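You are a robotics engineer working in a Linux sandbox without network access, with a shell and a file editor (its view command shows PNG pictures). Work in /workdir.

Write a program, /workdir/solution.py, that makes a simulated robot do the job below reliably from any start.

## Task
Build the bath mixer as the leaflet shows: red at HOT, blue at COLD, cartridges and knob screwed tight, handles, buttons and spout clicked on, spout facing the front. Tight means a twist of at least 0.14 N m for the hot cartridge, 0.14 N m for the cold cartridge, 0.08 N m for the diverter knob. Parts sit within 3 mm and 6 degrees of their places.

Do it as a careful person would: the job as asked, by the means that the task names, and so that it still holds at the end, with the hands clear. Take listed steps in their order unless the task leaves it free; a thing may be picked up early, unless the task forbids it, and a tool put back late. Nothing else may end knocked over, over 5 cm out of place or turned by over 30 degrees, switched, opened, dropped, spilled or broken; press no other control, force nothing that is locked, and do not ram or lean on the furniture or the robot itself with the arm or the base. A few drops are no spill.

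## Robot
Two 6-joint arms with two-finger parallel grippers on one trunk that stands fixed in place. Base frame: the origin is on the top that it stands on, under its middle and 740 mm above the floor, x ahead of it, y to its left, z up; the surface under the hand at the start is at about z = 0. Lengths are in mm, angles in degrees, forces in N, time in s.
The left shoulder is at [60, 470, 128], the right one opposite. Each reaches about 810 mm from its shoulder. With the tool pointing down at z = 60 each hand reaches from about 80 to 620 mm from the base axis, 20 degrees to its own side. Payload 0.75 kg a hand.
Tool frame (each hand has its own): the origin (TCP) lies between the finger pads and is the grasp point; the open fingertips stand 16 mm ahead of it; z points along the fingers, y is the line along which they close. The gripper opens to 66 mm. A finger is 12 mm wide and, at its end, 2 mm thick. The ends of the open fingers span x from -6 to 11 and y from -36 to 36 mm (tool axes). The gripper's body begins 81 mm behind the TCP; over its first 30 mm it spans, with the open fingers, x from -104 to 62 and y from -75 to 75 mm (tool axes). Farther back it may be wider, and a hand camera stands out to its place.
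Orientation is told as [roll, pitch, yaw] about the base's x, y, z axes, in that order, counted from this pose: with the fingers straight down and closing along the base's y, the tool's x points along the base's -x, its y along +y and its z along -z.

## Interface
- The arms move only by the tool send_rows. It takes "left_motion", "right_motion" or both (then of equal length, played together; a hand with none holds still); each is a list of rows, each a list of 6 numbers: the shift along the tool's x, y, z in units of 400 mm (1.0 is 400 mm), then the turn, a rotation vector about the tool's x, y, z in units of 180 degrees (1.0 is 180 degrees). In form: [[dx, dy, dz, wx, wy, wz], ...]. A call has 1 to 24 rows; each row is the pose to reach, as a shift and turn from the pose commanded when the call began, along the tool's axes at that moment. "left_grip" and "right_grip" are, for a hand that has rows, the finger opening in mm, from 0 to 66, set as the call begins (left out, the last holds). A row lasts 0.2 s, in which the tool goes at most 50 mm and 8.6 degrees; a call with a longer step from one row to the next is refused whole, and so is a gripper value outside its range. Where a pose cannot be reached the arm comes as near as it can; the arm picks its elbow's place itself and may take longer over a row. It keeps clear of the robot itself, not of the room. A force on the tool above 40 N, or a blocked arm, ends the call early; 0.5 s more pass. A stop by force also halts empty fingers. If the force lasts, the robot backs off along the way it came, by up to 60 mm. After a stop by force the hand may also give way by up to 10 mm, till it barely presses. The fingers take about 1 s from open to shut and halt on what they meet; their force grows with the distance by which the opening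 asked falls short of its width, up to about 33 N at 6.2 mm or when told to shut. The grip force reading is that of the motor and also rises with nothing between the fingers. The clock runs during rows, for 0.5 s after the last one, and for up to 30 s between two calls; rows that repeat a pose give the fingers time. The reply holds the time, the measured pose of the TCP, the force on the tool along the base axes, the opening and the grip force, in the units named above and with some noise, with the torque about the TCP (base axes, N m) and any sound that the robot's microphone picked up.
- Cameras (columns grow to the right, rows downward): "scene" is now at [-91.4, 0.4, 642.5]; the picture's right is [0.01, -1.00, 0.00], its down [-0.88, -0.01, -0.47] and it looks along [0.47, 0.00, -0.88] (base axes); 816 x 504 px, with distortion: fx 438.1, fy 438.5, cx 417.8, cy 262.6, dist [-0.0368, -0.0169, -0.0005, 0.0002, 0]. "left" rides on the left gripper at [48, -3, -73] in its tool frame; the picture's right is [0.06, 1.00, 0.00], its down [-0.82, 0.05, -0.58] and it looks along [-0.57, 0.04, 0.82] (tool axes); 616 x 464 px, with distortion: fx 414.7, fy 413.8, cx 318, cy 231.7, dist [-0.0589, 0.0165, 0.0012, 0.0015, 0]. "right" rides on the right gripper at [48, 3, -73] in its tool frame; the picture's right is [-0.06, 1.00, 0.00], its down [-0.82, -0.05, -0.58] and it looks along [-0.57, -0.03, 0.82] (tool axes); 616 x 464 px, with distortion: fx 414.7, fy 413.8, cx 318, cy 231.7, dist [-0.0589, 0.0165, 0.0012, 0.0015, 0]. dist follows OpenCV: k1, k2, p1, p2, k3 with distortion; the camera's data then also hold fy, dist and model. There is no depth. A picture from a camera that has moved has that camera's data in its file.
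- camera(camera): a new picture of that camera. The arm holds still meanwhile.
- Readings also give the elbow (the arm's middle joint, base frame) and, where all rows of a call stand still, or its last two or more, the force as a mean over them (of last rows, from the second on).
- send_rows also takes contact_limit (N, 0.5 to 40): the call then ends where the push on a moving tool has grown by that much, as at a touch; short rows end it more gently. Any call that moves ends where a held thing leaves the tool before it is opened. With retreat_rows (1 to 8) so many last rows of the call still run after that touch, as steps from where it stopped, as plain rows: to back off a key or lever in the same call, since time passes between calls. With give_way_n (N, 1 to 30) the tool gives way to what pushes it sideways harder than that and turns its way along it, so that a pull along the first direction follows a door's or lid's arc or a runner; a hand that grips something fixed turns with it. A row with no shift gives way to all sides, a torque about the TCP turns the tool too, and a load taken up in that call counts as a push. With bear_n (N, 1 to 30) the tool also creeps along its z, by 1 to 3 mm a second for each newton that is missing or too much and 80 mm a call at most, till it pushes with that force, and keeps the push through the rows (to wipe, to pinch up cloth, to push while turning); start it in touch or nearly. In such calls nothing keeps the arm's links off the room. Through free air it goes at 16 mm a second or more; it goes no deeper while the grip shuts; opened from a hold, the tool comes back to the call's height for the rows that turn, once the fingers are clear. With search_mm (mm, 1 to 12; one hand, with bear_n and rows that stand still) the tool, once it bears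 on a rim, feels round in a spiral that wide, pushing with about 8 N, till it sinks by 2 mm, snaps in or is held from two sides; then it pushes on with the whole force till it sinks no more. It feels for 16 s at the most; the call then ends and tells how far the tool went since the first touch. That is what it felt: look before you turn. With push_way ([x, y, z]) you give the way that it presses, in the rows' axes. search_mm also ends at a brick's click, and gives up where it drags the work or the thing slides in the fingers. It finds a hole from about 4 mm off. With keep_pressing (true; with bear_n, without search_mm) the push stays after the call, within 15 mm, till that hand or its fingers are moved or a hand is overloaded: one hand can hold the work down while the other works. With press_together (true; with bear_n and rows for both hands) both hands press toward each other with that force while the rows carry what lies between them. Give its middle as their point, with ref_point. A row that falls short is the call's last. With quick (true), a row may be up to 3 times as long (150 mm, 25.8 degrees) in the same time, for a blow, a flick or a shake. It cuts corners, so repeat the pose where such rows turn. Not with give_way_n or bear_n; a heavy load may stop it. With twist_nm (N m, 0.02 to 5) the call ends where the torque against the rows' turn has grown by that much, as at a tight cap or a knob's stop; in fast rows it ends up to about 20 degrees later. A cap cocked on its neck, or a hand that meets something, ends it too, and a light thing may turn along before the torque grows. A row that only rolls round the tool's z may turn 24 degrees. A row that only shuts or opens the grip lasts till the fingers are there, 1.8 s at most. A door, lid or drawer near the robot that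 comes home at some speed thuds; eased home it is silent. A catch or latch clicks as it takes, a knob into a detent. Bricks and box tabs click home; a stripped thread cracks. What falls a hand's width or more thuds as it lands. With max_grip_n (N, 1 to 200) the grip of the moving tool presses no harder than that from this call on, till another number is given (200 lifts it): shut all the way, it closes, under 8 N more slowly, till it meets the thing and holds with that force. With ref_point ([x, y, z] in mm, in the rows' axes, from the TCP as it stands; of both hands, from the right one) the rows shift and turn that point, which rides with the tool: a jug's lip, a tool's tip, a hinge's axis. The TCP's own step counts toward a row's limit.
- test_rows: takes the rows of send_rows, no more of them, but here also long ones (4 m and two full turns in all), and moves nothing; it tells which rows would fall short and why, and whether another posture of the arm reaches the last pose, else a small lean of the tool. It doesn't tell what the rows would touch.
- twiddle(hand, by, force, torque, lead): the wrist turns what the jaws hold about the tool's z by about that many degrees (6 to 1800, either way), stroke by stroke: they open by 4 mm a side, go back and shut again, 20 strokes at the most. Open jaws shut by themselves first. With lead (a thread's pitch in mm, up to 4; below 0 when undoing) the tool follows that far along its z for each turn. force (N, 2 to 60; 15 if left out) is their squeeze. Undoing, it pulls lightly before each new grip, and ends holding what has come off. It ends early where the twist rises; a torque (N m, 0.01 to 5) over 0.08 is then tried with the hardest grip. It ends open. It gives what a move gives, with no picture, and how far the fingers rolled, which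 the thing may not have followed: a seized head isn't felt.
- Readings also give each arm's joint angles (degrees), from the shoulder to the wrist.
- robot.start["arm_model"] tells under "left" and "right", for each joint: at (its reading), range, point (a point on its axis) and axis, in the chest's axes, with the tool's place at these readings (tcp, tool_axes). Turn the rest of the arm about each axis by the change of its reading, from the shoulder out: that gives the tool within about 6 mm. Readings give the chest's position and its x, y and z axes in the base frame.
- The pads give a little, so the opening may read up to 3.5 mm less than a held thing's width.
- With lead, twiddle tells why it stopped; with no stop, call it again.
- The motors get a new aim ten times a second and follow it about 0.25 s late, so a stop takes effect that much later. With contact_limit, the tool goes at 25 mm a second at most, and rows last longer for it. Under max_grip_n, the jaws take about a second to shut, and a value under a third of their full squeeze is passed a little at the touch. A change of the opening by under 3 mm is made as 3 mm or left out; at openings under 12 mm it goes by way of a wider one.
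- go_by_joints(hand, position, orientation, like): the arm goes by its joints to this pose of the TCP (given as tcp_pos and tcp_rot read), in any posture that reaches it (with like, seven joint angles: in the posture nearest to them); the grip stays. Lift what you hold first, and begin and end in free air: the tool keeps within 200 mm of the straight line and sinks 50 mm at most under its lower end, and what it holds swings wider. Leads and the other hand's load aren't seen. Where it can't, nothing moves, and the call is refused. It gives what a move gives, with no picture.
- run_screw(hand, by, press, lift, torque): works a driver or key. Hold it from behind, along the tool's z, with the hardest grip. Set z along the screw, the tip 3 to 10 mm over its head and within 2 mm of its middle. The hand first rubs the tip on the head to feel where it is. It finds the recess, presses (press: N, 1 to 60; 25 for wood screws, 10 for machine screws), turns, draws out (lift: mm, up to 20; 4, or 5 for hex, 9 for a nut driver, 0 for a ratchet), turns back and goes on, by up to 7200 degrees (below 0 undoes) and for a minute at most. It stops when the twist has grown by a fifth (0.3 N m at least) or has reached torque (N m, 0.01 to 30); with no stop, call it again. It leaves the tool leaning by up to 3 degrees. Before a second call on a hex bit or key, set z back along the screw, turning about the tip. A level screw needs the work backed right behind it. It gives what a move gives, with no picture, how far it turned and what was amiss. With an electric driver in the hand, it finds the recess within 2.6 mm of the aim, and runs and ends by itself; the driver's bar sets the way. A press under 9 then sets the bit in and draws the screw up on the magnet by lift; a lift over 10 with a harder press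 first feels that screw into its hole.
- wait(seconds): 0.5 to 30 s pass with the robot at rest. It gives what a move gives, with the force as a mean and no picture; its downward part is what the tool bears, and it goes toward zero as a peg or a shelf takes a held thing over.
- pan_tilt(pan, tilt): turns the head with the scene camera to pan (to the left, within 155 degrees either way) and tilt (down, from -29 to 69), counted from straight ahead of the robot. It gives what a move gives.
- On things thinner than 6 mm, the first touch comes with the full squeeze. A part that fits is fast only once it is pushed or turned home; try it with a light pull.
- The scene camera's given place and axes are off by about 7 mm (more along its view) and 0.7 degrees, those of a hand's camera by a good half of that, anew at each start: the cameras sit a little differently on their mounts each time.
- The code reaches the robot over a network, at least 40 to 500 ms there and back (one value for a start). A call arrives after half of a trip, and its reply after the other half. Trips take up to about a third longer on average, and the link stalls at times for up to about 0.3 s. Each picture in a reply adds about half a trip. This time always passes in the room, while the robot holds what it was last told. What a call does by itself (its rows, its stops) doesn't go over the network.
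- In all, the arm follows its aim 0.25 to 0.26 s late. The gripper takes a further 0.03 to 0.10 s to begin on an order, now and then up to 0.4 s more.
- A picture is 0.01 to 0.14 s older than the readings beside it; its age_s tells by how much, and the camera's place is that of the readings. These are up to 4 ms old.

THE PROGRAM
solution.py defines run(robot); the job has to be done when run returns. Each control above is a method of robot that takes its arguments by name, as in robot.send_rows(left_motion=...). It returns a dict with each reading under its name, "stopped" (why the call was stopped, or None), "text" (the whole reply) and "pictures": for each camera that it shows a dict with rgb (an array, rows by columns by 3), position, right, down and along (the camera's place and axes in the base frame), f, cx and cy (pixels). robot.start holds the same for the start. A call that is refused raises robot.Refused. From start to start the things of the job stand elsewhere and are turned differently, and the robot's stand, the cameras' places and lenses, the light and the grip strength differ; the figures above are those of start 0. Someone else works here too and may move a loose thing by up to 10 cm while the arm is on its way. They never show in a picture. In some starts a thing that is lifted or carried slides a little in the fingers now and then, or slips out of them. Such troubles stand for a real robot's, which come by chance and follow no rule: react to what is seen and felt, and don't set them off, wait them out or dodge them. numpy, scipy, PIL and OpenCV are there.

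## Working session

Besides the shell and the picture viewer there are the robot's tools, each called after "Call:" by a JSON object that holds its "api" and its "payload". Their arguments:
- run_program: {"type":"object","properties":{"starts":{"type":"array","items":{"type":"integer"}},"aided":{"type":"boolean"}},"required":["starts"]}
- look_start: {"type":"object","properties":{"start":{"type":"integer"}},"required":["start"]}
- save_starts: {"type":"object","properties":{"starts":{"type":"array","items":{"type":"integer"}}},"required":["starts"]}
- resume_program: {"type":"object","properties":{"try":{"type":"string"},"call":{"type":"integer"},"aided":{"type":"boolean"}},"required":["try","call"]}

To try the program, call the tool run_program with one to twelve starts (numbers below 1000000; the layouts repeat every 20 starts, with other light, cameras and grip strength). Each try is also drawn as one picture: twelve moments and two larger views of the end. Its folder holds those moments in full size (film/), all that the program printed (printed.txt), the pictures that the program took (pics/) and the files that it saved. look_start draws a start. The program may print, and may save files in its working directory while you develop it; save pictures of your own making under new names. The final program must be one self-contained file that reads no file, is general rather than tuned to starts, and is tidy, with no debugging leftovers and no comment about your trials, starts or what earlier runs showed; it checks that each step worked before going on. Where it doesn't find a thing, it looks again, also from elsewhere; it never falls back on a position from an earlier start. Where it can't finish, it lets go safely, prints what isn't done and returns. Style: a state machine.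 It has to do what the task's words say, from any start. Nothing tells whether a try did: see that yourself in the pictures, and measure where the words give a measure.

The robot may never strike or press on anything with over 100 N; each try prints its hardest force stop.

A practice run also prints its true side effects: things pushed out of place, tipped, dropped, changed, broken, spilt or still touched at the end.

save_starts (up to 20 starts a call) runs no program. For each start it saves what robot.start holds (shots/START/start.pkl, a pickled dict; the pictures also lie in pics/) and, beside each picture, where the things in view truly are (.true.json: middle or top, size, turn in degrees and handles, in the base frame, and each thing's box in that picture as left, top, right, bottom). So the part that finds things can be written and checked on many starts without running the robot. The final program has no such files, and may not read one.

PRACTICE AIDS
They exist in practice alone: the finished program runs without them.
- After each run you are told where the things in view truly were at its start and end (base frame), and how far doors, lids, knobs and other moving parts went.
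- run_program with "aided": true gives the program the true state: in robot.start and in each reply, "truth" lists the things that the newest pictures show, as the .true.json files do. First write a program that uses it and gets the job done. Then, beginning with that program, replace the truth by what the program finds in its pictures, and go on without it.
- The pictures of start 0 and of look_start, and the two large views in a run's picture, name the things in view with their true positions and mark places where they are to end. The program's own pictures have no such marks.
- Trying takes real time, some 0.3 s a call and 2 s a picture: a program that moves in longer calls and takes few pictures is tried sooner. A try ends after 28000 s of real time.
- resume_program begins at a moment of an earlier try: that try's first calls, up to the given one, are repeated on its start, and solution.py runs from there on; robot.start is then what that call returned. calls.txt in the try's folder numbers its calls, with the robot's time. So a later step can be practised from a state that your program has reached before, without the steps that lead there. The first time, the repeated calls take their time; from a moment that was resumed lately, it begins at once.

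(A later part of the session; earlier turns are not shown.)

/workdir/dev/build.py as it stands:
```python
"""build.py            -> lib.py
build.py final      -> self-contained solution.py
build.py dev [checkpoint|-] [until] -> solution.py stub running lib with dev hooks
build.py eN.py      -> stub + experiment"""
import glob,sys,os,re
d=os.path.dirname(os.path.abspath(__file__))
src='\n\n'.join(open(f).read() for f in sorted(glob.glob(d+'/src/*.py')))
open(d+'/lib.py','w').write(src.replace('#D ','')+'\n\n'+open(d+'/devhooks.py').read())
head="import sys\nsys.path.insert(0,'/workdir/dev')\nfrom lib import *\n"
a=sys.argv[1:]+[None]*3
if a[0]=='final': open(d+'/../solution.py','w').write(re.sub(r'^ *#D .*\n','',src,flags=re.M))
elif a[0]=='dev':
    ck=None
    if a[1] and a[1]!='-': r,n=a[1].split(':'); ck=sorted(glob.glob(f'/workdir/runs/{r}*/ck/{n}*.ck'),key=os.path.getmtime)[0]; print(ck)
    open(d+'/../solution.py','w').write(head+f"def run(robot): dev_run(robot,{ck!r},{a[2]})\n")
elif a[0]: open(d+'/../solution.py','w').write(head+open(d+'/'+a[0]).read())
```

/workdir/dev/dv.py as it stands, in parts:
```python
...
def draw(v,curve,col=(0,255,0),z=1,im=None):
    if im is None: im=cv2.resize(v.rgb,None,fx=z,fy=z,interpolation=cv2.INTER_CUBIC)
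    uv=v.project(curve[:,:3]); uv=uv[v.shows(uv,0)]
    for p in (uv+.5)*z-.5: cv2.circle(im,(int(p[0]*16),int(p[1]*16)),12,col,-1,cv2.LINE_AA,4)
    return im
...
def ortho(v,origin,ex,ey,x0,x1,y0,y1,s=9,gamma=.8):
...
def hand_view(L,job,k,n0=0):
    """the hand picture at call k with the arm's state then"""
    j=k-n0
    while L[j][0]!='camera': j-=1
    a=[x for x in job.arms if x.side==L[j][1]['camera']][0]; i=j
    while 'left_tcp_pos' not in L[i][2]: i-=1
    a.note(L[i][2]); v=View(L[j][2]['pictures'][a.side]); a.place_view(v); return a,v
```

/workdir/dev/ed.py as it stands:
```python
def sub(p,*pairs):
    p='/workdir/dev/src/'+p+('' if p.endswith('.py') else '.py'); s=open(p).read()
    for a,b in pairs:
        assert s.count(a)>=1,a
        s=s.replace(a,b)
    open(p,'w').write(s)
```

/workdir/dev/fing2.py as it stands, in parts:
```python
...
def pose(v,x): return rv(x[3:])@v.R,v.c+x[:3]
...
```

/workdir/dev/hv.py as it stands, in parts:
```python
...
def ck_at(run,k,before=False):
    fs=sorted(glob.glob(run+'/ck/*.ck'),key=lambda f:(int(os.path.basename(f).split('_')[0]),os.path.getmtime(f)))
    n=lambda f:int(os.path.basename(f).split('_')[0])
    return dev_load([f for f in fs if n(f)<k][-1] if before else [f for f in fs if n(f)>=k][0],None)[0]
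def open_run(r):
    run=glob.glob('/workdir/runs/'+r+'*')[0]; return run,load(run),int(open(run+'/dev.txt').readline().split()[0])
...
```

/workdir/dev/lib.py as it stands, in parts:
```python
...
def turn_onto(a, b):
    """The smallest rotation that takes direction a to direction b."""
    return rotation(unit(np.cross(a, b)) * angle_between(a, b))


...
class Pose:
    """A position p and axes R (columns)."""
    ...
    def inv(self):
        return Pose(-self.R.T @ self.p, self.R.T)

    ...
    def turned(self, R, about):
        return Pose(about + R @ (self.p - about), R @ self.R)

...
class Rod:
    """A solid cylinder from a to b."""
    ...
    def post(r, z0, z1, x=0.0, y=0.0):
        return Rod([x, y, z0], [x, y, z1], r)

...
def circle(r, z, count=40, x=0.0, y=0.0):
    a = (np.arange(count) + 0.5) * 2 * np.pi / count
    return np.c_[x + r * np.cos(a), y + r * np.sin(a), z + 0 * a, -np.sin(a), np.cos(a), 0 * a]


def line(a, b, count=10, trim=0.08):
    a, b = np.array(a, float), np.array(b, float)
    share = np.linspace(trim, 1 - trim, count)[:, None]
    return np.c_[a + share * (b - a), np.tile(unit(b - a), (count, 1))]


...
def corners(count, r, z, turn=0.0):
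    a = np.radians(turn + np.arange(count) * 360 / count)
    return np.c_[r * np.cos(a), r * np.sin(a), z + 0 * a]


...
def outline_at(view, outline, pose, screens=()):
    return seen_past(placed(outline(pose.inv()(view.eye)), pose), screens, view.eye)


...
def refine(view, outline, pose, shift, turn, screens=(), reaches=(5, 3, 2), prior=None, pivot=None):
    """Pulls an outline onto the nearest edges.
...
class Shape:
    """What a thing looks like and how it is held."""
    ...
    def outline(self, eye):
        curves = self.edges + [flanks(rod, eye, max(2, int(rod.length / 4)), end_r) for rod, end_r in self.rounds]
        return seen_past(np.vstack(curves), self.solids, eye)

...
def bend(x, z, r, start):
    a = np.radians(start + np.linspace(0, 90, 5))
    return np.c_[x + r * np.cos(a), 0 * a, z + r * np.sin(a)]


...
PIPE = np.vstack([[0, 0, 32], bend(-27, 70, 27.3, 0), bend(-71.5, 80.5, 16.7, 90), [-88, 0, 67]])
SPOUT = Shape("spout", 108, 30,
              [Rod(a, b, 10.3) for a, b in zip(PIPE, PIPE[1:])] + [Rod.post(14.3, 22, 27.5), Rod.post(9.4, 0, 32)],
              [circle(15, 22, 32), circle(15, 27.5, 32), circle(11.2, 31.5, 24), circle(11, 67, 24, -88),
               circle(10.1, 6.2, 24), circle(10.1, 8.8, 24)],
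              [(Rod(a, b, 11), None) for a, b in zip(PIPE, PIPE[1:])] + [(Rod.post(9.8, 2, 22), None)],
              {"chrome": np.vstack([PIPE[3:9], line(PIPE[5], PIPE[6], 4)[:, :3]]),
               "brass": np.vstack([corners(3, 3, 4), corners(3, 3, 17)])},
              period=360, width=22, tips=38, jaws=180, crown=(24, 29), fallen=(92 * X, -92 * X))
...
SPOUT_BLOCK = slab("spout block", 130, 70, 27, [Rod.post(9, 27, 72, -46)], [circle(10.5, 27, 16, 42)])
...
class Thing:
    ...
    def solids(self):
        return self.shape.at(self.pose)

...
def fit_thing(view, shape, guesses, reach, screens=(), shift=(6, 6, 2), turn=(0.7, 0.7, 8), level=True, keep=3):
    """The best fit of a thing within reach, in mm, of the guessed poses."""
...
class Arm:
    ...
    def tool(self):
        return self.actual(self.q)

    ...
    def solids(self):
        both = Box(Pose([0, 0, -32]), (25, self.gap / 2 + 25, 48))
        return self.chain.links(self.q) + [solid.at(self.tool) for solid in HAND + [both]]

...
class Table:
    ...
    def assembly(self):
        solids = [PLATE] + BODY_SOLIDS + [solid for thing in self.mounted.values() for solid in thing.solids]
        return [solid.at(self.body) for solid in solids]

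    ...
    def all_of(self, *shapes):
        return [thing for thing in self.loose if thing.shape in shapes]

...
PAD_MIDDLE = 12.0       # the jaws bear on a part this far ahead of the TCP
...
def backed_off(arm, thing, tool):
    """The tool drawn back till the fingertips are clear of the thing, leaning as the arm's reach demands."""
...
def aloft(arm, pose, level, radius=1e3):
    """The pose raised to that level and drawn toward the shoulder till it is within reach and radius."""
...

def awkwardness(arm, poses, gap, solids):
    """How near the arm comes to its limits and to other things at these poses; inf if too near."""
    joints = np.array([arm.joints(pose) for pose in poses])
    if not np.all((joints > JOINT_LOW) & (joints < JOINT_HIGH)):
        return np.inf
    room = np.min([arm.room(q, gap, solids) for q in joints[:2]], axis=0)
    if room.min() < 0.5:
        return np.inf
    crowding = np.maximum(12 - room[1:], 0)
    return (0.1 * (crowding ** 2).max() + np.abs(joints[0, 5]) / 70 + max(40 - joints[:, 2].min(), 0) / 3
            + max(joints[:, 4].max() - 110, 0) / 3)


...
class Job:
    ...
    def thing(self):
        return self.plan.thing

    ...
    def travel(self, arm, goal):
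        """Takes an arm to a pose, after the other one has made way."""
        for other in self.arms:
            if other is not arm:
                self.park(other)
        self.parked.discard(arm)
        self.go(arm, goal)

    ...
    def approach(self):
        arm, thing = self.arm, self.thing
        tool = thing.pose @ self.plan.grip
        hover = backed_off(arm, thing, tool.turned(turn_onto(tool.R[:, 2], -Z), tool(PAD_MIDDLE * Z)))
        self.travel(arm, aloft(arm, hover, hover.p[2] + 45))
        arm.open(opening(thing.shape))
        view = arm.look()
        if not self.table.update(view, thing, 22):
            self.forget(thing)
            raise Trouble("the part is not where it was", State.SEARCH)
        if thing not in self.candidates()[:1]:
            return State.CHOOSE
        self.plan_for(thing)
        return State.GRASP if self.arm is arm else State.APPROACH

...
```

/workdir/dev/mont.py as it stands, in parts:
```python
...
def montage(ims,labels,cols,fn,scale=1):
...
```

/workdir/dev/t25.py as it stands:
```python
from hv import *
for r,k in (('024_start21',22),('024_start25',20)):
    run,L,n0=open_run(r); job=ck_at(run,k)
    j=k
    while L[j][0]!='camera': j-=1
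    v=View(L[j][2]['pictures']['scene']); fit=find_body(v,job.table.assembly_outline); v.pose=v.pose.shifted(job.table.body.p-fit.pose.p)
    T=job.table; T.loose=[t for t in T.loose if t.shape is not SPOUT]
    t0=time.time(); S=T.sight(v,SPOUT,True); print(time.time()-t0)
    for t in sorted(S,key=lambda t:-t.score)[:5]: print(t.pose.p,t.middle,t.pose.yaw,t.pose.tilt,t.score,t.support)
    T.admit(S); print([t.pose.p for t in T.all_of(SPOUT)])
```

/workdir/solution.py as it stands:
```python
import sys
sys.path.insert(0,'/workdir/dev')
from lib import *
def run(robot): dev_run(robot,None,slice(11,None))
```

View /workdir/pics/a.png

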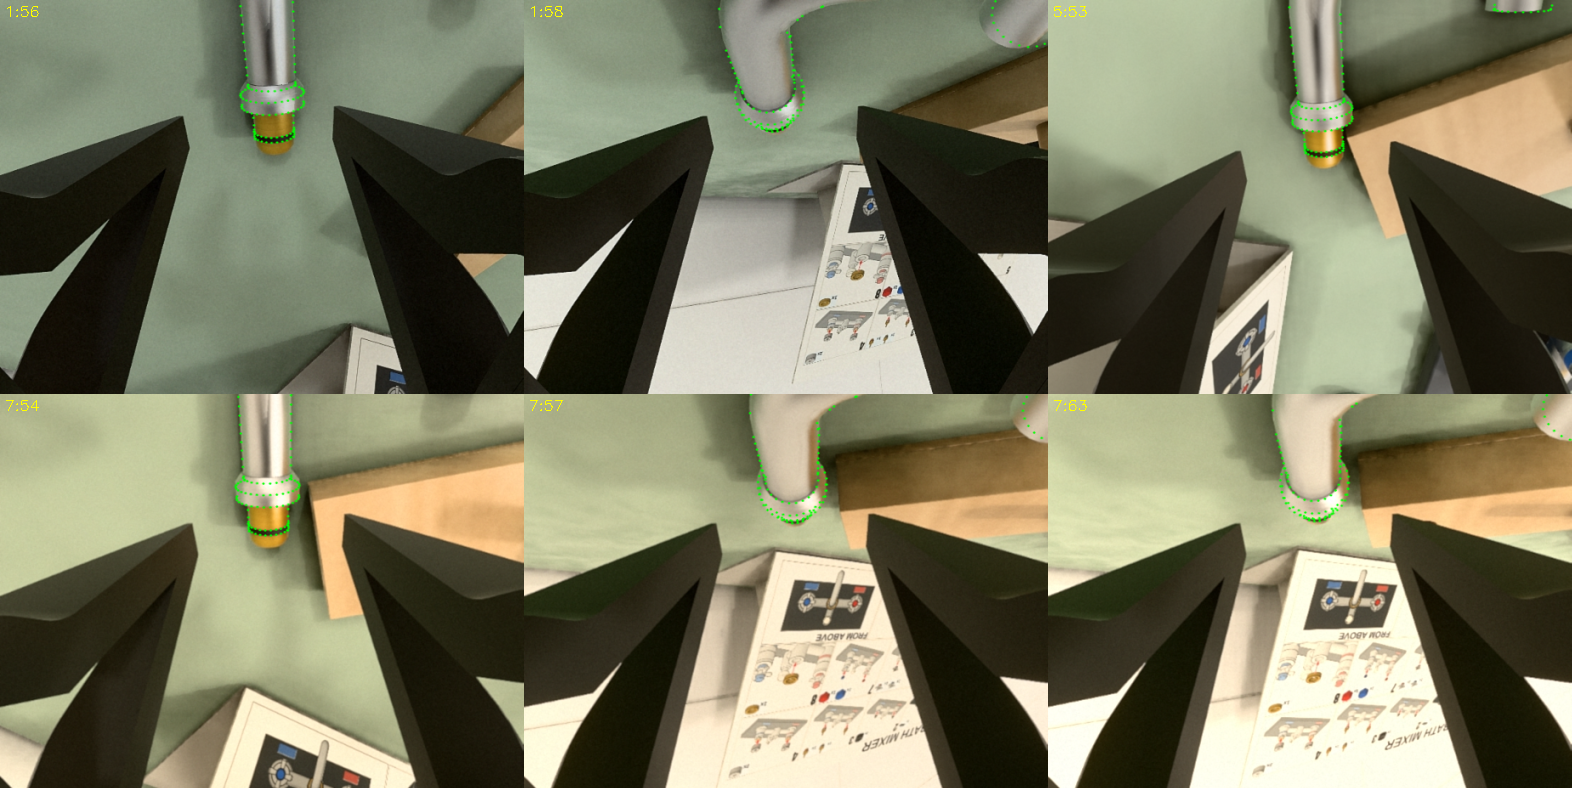

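```bash
cd /workdir/dev; cat > p1.py <<'E'
from ed import sub
sub('35_parts',
("""              {"chrome": np.vstack([PIPE[3:9], line(PIPE[5], PIPE[6], 4)[:, :3]]),
               "brass": np.vstack([corners(3, 3, 4), corners(3, 3, 17)])},""",
"""              {"chrome": np.vstack([PIPE[1:9], line(*PIPE[0:2], 4)[:, :3], line(*PIPE[5:7], 4)[:, :3]]),
               "brass": np.vstack([corners(3, 3, z) for z in (2, 12, 16)])},"""))
sub('60_planning',
("""def awkwardness(""","""def overlook(arm, thing, grip):
    \"\"\"An upright pose, turned like that grip, from which the hand camera has the whole thing in view.\"\"\"
    axes = (thing.pose @ grip).R
    axes = turn_onto(axes[:, 2], -Z) @ axes
    points = thing.pose(thing.shape.hull)
    overhang = max(((points - thing.middle) @ axes[:, 0]).max() - 25, 0)
    return aloft(arm, Pose(thing.middle + overhang * axes[:, 0], axes), points[:, 2].max() + 60 + thing.shape.span / 3)


def awkwardness("""))
sub('70_job',
("""        tool = thing.pose @ self.plan.grip
        hover = backed_off(arm, thing, tool.turned(turn_onto(tool.R[:, 2], -Z), tool(PAD_MIDDLE * Z)))
        self.travel(arm, aloft(arm, hover, hover.p[2] + 45))
""","""        self.travel(arm, overlook(arm, thing, self.plan.grip))
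"""))
E
python3 p1.py; python3 build.py dev - "slice(12,None)"; python3 t25.py 2>&1 | grep -A2 '^[0-9]'
```

```text
14.663183689117432
[ 479.69 -438.91   14.54] [ 411.43 -440.75   12.48] -50.3781664765046 92.32132461484242 0.3820690288745537 0.3915343915343915
[ 479.51 -438.88   14.65] [ 411.26 -440.68   12.61] -50.42103891980033 92.30175628583602 0.3820690288745537 0.3915343915343915
--
10.725002765655518
[ 495.94 -165.98   14.33] [ 456.21 -221.52   12.52] 2.496587021801878 92.203300239043 0.4237881453557946 0.4942528735632184
[ 399.71 -185.31   14.99] [ 450.31 -231.15   12.93] -170.23062429590755 92.05417643679925 0.39745145840723006 0.4344262295081967
```

Call:
{"api": "run_program", "payload": {"starts": [1,5,7]}}

```text
start 1: the program ran to its end; ended at 481 s after 218 calls; force stops 0; side effects: wj spout is still touched; picture: runs/026_start1/film.png
truly, at the start (base frame, mm): valve seat middle [469.0, 150.0, 6.0], turned 105.0 degrees; valve shroud middle [526.0, 240.0, 14.0], turned -83.0 degrees; valve seat middle [264.0, 302.0, 6.0], turned -25.0 degrees; valve shroud middle [213.0, 92.0, 14.0], turned -138.0 degrees; spout collar middle [220.0, -194.0, 6.0], turned 45.0 degrees; hot cartridge middle [399.0, 348.0, 35.0], turned -89.0 degrees; hot cross handle middle [134.0, 287.0, 14.0], turned -127.0 degrees; hot index button middle [401.0, 243.0, 20.0], turned -89.0 degrees; cold cartridge middle [400.0, 293.0, 35.0], turned -89.0 degrees; cold cross handle middle [252.0, 203.0, 14.0], turned -86.0 degrees; cold index button middle [402.0, 198.0, 20.0], turned -89.0 degrees; bath spout middle [400.0, -443.0, 13.0], turned 38.0 degrees; diverter knob middle [105.0, -347.0, 15.0], turned -180.0 degrees; bath mixer body middle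 [370.0, -50.0, 42.0], turned -90.0 degrees; cartridge block middle [400.0, 273.0, 9.0], turned -89.0 degrees; spout block middle [428.0, -320.0, 36.0], turned -90.0 degrees
truly, at the end (base frame, mm): valve seat middle [469.0, 150.0, 6.0], turned 105.0 degrees; valve shroud middle [526.0, 240.0, 14.0], turned -83.0 degrees; valve seat middle [264.0, 302.0, 6.0], turned -25.0 degrees; valve shroud middle [213.0, 92.0, 14.0], turned -138.0 degrees; spout collar middle [220.0, -194.0, 6.0], turned 45.0 degrees; hot cartridge middle [399.0, 348.0, 35.0], turned -89.0 degrees; hot cross handle middle [134.0, 287.0, 14.0], turned -127.0 degrees; hot index button middle [401.0, 243.0, 20.0], turned -89.0 degrees; cold cartridge middle [400.0, 293.0, 35.0], turned -89.0 degrees; cold cross handle middle [252.0, 203.0, 14.0], turned -86.0 degrees; cold index button middle [402.0, 198.0, 20.0], turned -89.0 degrees; bath spout middle [438.0, -319.0, 100.0], turned -94.0 degrees; diverter knob middle [105.0, -347.0, 15.0], turned -180.0 degrees; spout block middle [440.0, -335.0, 36.0], turned -100.0 degrees; mixer leaflet middle [643.0, -68.0, 133.0], turned -82.0 degrees; bath mixer body middle [370.0, -50.0, 42.0], turned -90.0 degrees
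spout: the block is not where it was
spout: the block is not where it was
spout: the block is not where it was
spout: the block is not where it was
spout: the block is not where it was
spout: the block is not where it was
spout: the block is not where it was
spout: the block is not where it was
spout: the block is not where it was
spout: the block is not where it was
spout: the block is not where it was
spout: the block is not where it was
spout: the block is not where it was
spout: the block is not where it was
Not done: spout

start 5: the program ran to its end; ended at 355 s after 130 calls; force stops 0; side effects: wj spout is still touched; picture: runs/026_start5/film.png
truly, at the start (base frame, mm): valve seat middle [216.0, 538.0, 6.0], turned -104.0 degrees; valve shroud middle [462.0, 153.0, 14.0], turned -114.0 degrees; valve seat middle [170.0, 149.0, 6.0], turned -88.0 degrees; valve shroud middle [107.0, 94.0, 14.0], turned -59.0 degrees; spout collar middle [313.0, -304.0, 6.0], turned 62.0 degrees; hot cartridge middle [371.0, 486.0, 35.0], turned -91.0 degrees; hot cross handle middle [288.0, 329.0, 14.0], turned -83.0 degrees; hot index button middle [368.0, 381.0, 20.0], turned -91.0 degrees; cold cartridge middle [369.0, 431.0, 35.0], turned -91.0 degrees; cold cross handle middle [76.0, 228.0, 14.0], turned -110.0 degrees; cold index button middle [367.0, 336.0, 20.0], turned -91.0 degrees; bath spout middle [448.0, -222.0, 13.0], turned 94.0 degrees; diverter knob middle [164.0, -221.0, 15.0], turned 95.0 degrees; cartridge block middle [369.0, 411.0, 9.0], turned -91.0 degrees; spout block middle [403.0, -172.0, 36.0], turned -69.0 degrees; bath mixer body middle [320.0, 50.0, 42.0], turned -90.0 degrees
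truly, at the end (base frame, mm): valve seat middle [216.0, 538.0, 6.0], turned -104.0 degrees; valve shroud middle [462.0, 153.0, 14.0], turned -114.0 degrees; valve seat middle [170.0, 149.0, 6.0], turned -88.0 degrees; valve shroud middle [107.0, 94.0, 14.0], turned -59.0 degrees; spout collar middle [313.0, -304.0, 6.0], turned 62.0 degrees; hot cartridge middle [371.0, 486.0, 35.0], turned -91.0 degrees; hot cross handle middle [288.0, 329.0, 14.0], turned -83.0 degrees; hot index button middle [368.0, 381.0, 20.0], turned -91.0 degrees; cold cartridge middle [369.0, 431.0, 35.0], turned -91.0 degrees; cold cross handle middle [76.0, 228.0, 14.0], turned -110.0 degrees; cold index button middle [367.0, 336.0, 20.0], turned -91.0 degrees; bath spout middle [405.0, -177.0, 93.0], turned -69.0 degrees; diverter knob middle [164.0, -221.0, 15.0], turned 95.0 degrees; spout block middle [402.0, -172.0, 36.0], turned -69.0 degrees; bath mixer body middle [320.0, 50.0, 42.0], turned -90.0 degrees; mixer leaflet middle [638.0, 106.0, 133.0], turned -99.0 degrees
spout: the block is not where it was
spout: the block is not where it was
spout: the block is not where it was
spout: the block is not where it was
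spout: the block is not where it was
spout: the block is not where it was
spout: the block is not where it was
spout: the block is not where it was
spout: the block is not where it was
spout: the block is not where it was
spout: the block is not where it was
spout: the block is not where it was
spout: the block is not where it was
spout: the block is not where it was
Not done: spout

start 7: the program ran to its end; ended at 273 s after 135 calls; force stops 0; side effects: wj spout is still touched; picture: runs/026_start7/film.png
truly, at the start (base frame, mm): valve seat middle [552.0, 124.0, 6.0], turned -89.0 degrees; valve shroud middle [309.0, 417.0, 14.0], turned 33.0 degrees; valve seat middle [527.0, 36.0, 6.0], turned -171.0 degrees; valve shroud middle [200.0, -248.0, 14.0], turned -23.0 degrees; spout collar middle [229.0, -28.0, 6.0], turned -65.0 degrees; hot cartridge middle [409.0, 269.0, 35.0], turned -92.0 degrees; hot cross handle middle [304.0, 229.0, 14.0], turned -81.0 degrees; hot index button middle [405.0, 164.0, 20.0], turned -92.0 degrees; cold cartridge middle [407.0, 214.0, 35.0], turned -92.0 degrees; cold cross handle middle [141.0, 64.0, 14.0], turned 108.0 degrees; cold index button middle [403.0, 119.0, 20.0], turned -92.0 degrees; bath spout middle [458.0, -449.0, 13.0], turned 48.0 degrees; diverter knob middle [331.0, -316.0, 15.0], turned -154.0 degrees; bath mixer body middle [370.0, -100.0, 42.0], turned -90.0 degrees; cartridge block middle [406.0, 194.0, 9.0], turned -92.0 degrees; spout block middle [458.0, -376.0, 36.0], turned -122.0 degrees
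truly, at the end (base frame, mm): valve seat middle [552.0, 124.0, 6.0], turned -89.0 degrees; valve shroud middle [309.0, 417.0, 14.0], turned 33.0 degrees; valve seat middle [527.0, 36.0, 6.0], turned -171.0 degrees; valve shroud middle [200.0, -248.0, 14.0], turned -23.0 degrees; spout collar middle [229.0, -28.0, 6.0], turned -65.0 degrees; hot cartridge middle [409.0, 269.0, 35.0], turned -92.0 degrees; hot cross handle middle [304.0, 229.0, 14.0], turned -81.0 degrees; hot index button middle [405.0, 164.0, 20.0], turned -92.0 degrees; cold cartridge middle [407.0, 214.0, 35.0], turned -92.0 degrees; cold cross handle middle [141.0, 64.0, 14.0], turned 108.0 degrees; cold index button middle [403.0, 119.0, 20.0], turned -92.0 degrees; bath spout middle [457.0, -381.0, 101.0], turned -119.0 degrees; diverter knob middle [331.0, -316.0, 15.0], turned -154.0 degrees; spout block middle [458.0, -376.0, 36.0], turned -122.0 degrees; mixer leaflet middle [691.0, -133.0, 133.0], turned -81.0 degrees; bath mixer body middle [370.0, -100.0, 42.0], turned -90.0 degrees
spout: the block is not where it was
spout: the block is not where it was
spout: the block is not where it was
spout: the block is not where it was
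spout: the block is not where it was
spout: the block is not where it was
spout: the block is not where it was
spout: the block is not where it was
spout: the block is not where it was
spout: the block is not where it was
spout: the block is not where it was
spout: the block is not where it was
spout: the block is not where it was
spout: the block is not where it was
Not done: spout
```

```bash
cd /workdir/dev; for s in 1 5 7; do echo == $s; grep -A19 -m1 "APPROACH spout" ../runs/026_start$s/dev.txt | cut -c1-150; done; grep -n "seen\|PRINT" ../runs/026_start1/dev.txt | cut -c1-100 | sed -n 4,32p | grep seen
```

```text
== 1
22 -- APPROACH spout t 66.8
25 seen [-3.9 0.3 1.5] -0.63 0.63 0.50 0.00
25 plan right spout into its block 2.95 [469.3 -441.6 16.3] [471.7 -319.8 5.8] [-19.0 9.0 138.0 86.0 38.0 -131.0] [37.0 40.0 74.0 -37.0 95.0 -45.0] le
25 -- GRASP spout t 98.4
27 seen [-1.5 -0.8 0.4] -0.08 0.62 0.31 0.00
34 at grasp [-0.7 0.2 -0.5]
36 grip 21.2 33.2
38 held [-3.3 -0.3 -1.3] [-0.3 -5.4 -0.0] 0.32 0.32 0.13 0.00 21.2
38 held [8.4 -0.6 12.4] [0.1 16.4 -1.2] 0.39 0.32 0.14 0.00 21.2
38 -- CARRY spout t 119.1
41 -- INSERT spout t 129.3
42 held [-0.1 -0.0 1.4] [-0.5 -0.1 -0.2] 0.42 0.35 0.03 0.00 21.2
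42 held [2.2 -0.5 3.4] [-0.1 7.9 1.0] 0.39 0.35 0.00 0.00 21.2
42 seen [-1.2 0.8 0.6] 0.57 0.53 0.49 0.00
45 lined up [-0.4 0.2 1.1]
46 lowered [0.1 0.5 14.0] 2.94 1.70
47 lowered [-0.9 0.2 4.7] 1.74 1.10
48 lowered [-0.4 0.8 1.5] 4.8 8.4
49 lowered [-0.4 0.8 1.3] 7.6 10.5
50 lowered [-0.4 0.8 1.2] 10.3 14.5
== 5
20 -- APPROACH spout t 59.0
24 seen [-2.2 -0.1 0.1] 0.48 0.59 0.37 0.00
24 plan right spout into its block 8.4 [487.0 -160.7 14.0] [442.9 -154.7 5.1] [14.0 34.0 93.0 58.0 60.0 -113.0] [54.0 52.0 51.0 -38.0 104.0 -56.0] lea
24 -- GRASP spout t 86.8
26 seen [-1.8 -1.7 -1.0] 0.34 0.59 0.30 0.00
29 at grasp [0.5 0.1 -0.0]
31 grip 21.3 31.1
33 held [2.5 -0.2 -0.2] [0.1 5.0 0.8] 0.50 0.33 0.15 0.00 21.3
33 -- CARRY spout t 100.0
33 plan right spout into its block 4.7 [485.2 -162.4 13.0] [442.9 -154.7 5.1] [13.0 36.0 94.0 64.0 62.0 -120.0] [52.0 49.0 55.0 -34.0 100.0 -56.0] lea
36 -- INSERT spout t 110.8
37 held [-0.2 -0.3 0.6] [0.0 0.0 -0.1] 0.54 0.46 0.03 0.00 21.3
37 seen [-1.8 -0.5 -3.4] 3.8 0.07 0.00 0.00
38 PRINT spout: the block is not where it was
38 -- SEARCH spout t 112.9
42 head [320.5 53.1 -4.8] 0.15 0.66 550
42 table [320.6 53.0 -0.0] blo78(404,-170) blo67(370,415) shr88(107,96) but88(368,339) col84(313,-300) sea82(170,152) kno80(163,-216) but71(369,384) s
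42 -- CHOOSE spout t 121.6
42 plan right spout into its block 4.7 [485.2 -162.4 13.0] [442.9 -154.7 5.1] [13.0 36.0 94.0 64.0 62.0 -120.0] [52.0 49.0 55.0 -34.0 100.0 -56.0] lea
42 -- CARRY spout t 121.6
== 7
22 -- APPROACH spout t 57.0
25 seen [-1.2 -1.5 2.6] -0.56 0.65 0.49 0.00
25 plan right spout into its block 5.4 [534.4 -431.6 17.0] [502.5 -392.6 5.6] [-18.0 20.0 120.0 73.0 45.0 -124.0] [21.0 49.0 57.0 -27.0 110.0 -39.0] l
25 -- GRASP spout t 81.1
27 seen [-1.4 -2.9 0.9] -0.18 0.47 0.23 0.00
34 at grasp [-0.6 0.4 -0.9]
36 grip 21.1 33.1
38 held [5.8 -0.0 -2.8] [0.0 5.8 0.3] 0.31 0.20 0.12 0.00 21.1
38 held [7.1 1.1 12.5] [0.3 15.8 -0.3] 0.45 0.20 0.15 0.00 21.1
38 -- CARRY spout t 95.8
38 plan right spout into its block 0.74 [533.0 -434.5 17.9] [502.5 -392.6 5.6] [-25.0 26.0 123.0 90.0 59.0 -146.0] [18.0 38.0 69.0 -18.0 96.0 -39.0] l
41 -- INSERT spout t 103.2
42 held [-7.7 -1.5 -1.3] [-0.2 -5.5 -0.4] 0.44 0.38 0.00 0.00 21.1
42 held [-6.0 -1.6 -8.7] [-0.1 -8.7 1.7] 0.51 0.38 0.02 0.00 21.1
42 seen [6.3 -3.7 -3.9] -0.12 0.11 0.04 0.00
43 PRINT spout: the block is not where it was
43 -- SEARCH spout t 104.5
47 head [378.1 -95.4 -5.5] 0.22 0.69 553
47 table [378.2 -95.4 -0.0] blo83(467,-370) blo64(414,200) col95(236,-24) kno91(337,-309) but81(411,124) shr75(207,-244) sea74(536,42) sea73(561,130) 
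47 -- CHOOSE spout t 110.7
35:51 seen [6.0 1.0 -2.7] -1.65 0.28 0.25 0.00
46:59 seen [0.9 -0.5 -0.7] 0.26 0.56 0.54 0.00
48:62 seen [-1.0 -0.7 -0.1] -0.05 0.55 0.52 0.00
54:69 seen [2.6 1.1 -3.8] 0.12 0.28 0.25 0.00
65:78 seen [1.4 1.2 -0.3] 0.30 0.56 0.53 0.00
67:81 seen [0.2 0.2 1.0] -0.11 0.51 0.47 0.00
74:88 seen [5.7 1.4 -4.0] -1.39 0.25 0.23 0.00
85:96 seen [0.1 -0.3 -0.6] 0.19 0.58 0.55 0.00
87:98 seen [1.1 0.6 0.6] 0.12 0.56 0.53 0.00
93:105 seen [5.8 1.0 -3.0] -1.08 0.30 0.27 0.00
104:113 seen [2.0 -0.4 -0.9] -0.06 0.60 0.56 0.00
106:115 seen [0.7 1.0 1.7] -0.44 0.50 0.47 0.00
113:121 seen [2.1 -0.2 -5.2] 0.46 0.26 0.23 0.00
124:129 seen [-0.2 -1.2 -2.0] 0.20 0.60 0.57 0.00
126:132 seen [-0.6 -0.1 0.5] 0.67 0.45 0.42 0.00
137:140 seen [0.4 0.4 0.4] 0.04 0.55 0.51 0.00
139:143 seen [-0.1 -0.2 0.7] -0.10 0.55 0.51 0.00
146:153 seen [2.5 0.2 -3.6] 0.13 0.26 0.25 0.00
157:161 seen [1.7 0.3 -0.9] 0.26 0.56 0.54 0.00
159:164 seen [-0.1 -0.5 1.1] 0.06 0.56 0.52 0.00
166:171 seen [0.4 0.3 -3.7] 0.50 0.26 0.25 0.00
```

```bash
cd /workdir/dev; cat > t27.py <<'E'
from hv import *
ims=[];lab=[]
for a_ in sys.argv[1:]:
    r,k=a_.split(':'); k=int(k)
    run,L,n0=open_run(r); job=ck_at(run,k); a,v=hand_view(L,job,k,n0); t=job.thing
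    im=draw(v,outline_at(v,SPOUT.outline,a.tool@job.held if job.held is not None else t.pose))
    b=job.table.all_of(SPOUT_BLOCK)[0]
    ims.append(draw(v,outline_at(v,b.shape.outline,b.pose),(255,0,255),1,im)); lab.append(r[-1]+':%d'%k)
montage(ims,lab,3,'/workdir/pics/a.png',.85)
E
python3 t27.py 026_start1:38 026_start1:42 026_start1:51 026_start5:33 026_start5:37 026_start7:42
```

```text
(no output)
```

View /workdir/pics/a.png

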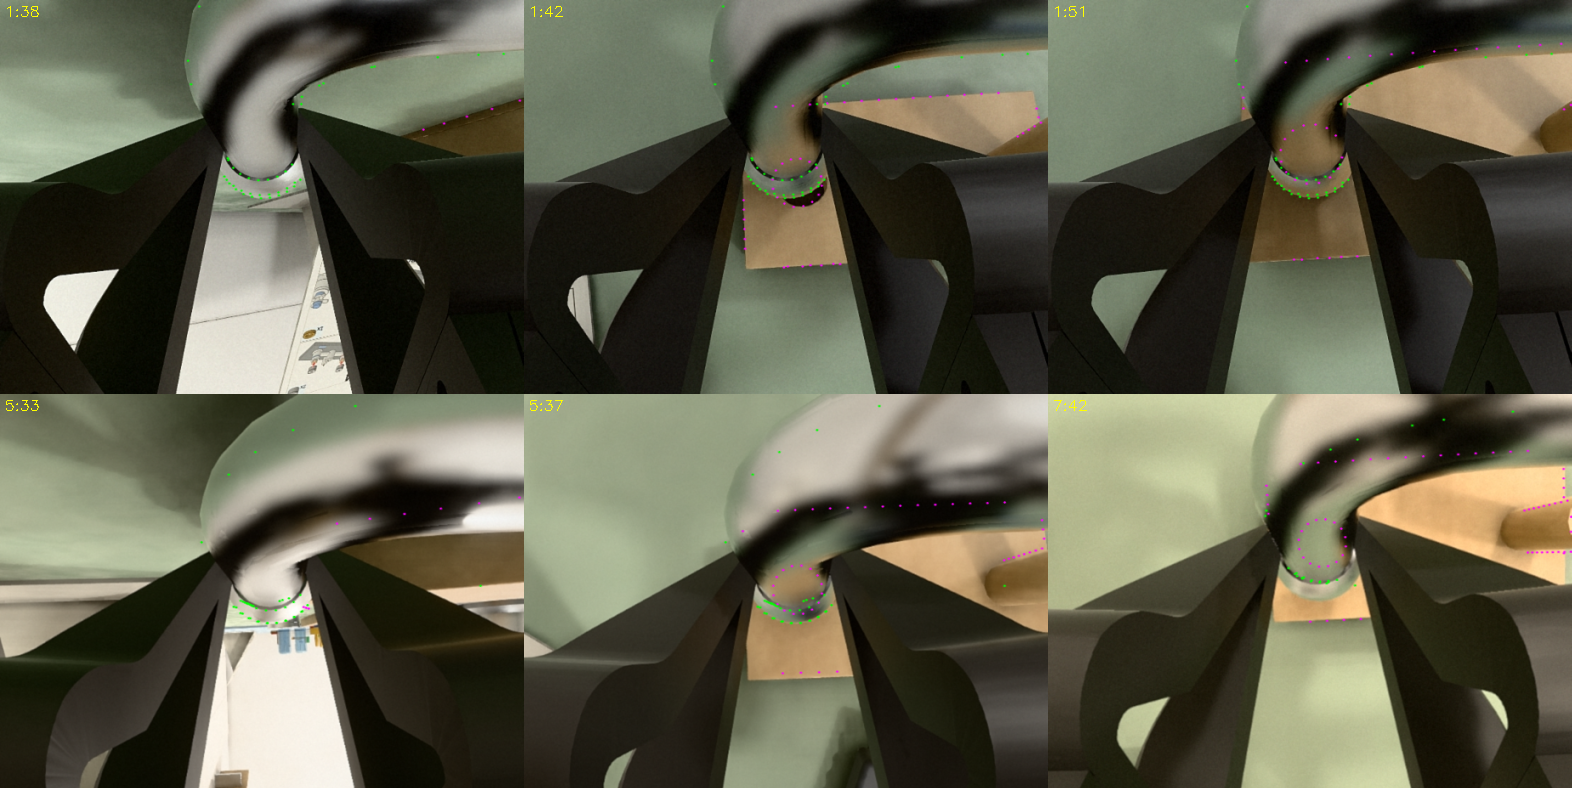

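```bash
cd /workdir/dev; cat > t24.py <<'E'
from hv import *
ims=[]
for r,k in (('026_start1',25),('026_start7',25)):
    run,L,n0=open_run(r); job=ck_at(run,k); t=job.thing; a,v=hand_view(L,job,k,n0)
    f=fit_thing(v,SPOUT,[t.pose],3,keep=3); P=f.pose; print(P.p,P.tilt,f.support)
    s_=6
    ims.append(ortho(v,P.p,P.R[:,0],P.R[:,2],-105,20,-8,114,s=s_))
    o=SPOUT.outline(P.inv()(v.eye)); q=P.inv()(v.eye); print(q); s=q[1]/(q[1]-o[:,1]); w=q+(o[:,:3]-q)*s[:,None]
    for x,_,z in w: cv2.circle(ims[-1],(int((x+105)*s_),int((114-z)*s_)),1,(255,0,0),-1)
montage(ims,range(len(ims)),2,'/workdir/pics/a.png',1)
E
python3 t24.py
```

```text
[ 469.33 -441.64   16.25] 92.29543982206218 0.6206896551724138
[-45.88 192.32 116.96]
[ 534.28 -431.66   17.21] 92.38178058221011 0.6268656716417911
[-46.35 189.85 115.05]
```

View /workdir/pics/a.png

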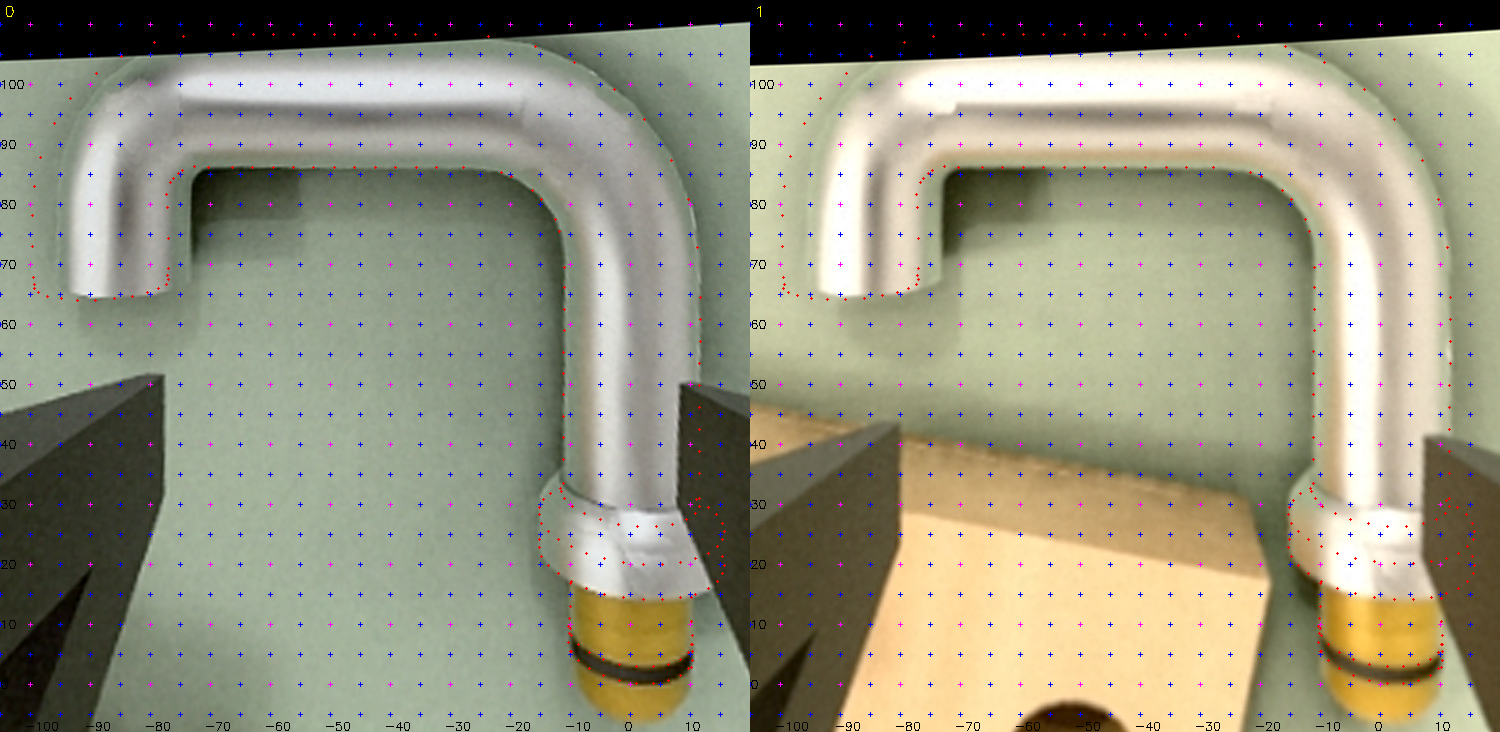

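```bash
cd /workdir/dev; grep -h -A3 "APPROACH spout" ../runs/024_start28/dev.txt ../runs/023_start13/dev.txt | grep -v plan | cut -c1-100; grep "check" ../runs/023_start13/dev.txt | tail -1; cat > t28.py <<'E'
from hv import *
V=[]
for r,k in (('026_start1',25),('026_start7',25),('026_start5',24),('026_start1',27),('026_start5',26),('025_start1',56),('024_start28',711),('024_start28',677),('024_start28',679)):
    run,L,n0=open_run(r); job=ck_at(run,k); a,v=hand_view(L,job,k,n0); V.append((v,job.thing.pose,job.table.assembly()[:7] if k==711 else [b.solids[0] for b in job.table.all_of(SPOUT_BLOCK)]))
def make(L,A,B,H,J,F,O,r):
    P=np.vstack([[0,0,J],bend(-A,H-A,A+.3,0),bend(-L+B,H-B,B+.2,90),[-L,0,O]])
    return Shape('s',108,30,[Rod(a,b,10.3) for a,b in zip(P,P[1:])]+[Rod.post(14.3,22,F),Rod.post(9.4,0,J)],
      [circle(15,22,32),circle(15,F,32),circle(11.2,J,24),circle(11,O,24,-L),circle(10.1,6.2,24),circle(10.1,8.8,24)],[(Rod(a,b,r),None) for a,b in zip(P,P[1:])]+[(Rod.post(9.8,2,22),None)],{})
def score(p):
    S=make(*p); return np.array([refine(v,S.outline,P,(3,3,3),(.7,.7,3),sc,(4,3,2)).support for v,P,sc in V])
p=np.array([88,27,16.5,97,31.5,27.5,67,11.]); print(score(p))
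p=np.array([85,27,15,97,34,29,67,11.]); b=score(p); print(b)
for step in (1.5,.7):
  for i in range(8):
    for d in (step,-step):
        while True:
            q=p.copy(); q[i]+=d*(.2 if i==7 else 1); s=score(q)
            if s.mean()>b.mean(): p,b=q,s
            else: break
  print(p,b)
E
python3 t28.py
```

```text
673 -- APPROACH spout t 1184.2
679 seen [-0.4 1.7 -1.1] 1.50 0.76 0.76 0.00
679 -- GRASP spout t 1196.2
--
611 -- APPROACH spout t 1012.5
616 seen [-0.8 2.0 -2.9] 1.31 0.76 0.76 0.00
616 -- GRASP spout t 1022.6
642 check [-0.1 -0.1 -1.8] 0.31 0.79 0.40 0.00 True
[0.62 0.63 0.6  0.61 0.59 0.57 0.73 0.   0.62]
[0.68 0.72 0.71 0.65 0.65 0.62 0.68 0.   0.6 ]
[85.  27.  13.5 97.  34.  30.5 67.  11. ] [0.69 0.75 0.73 0.65 0.63 0.63 0.69 0.   0.6 ]
[85.  26.3 14.2 97.  34.7 30.5 67.  11. ] [0.73 0.76 0.74 0.67 0.68 0.65 0.71 0.   0.63]
```

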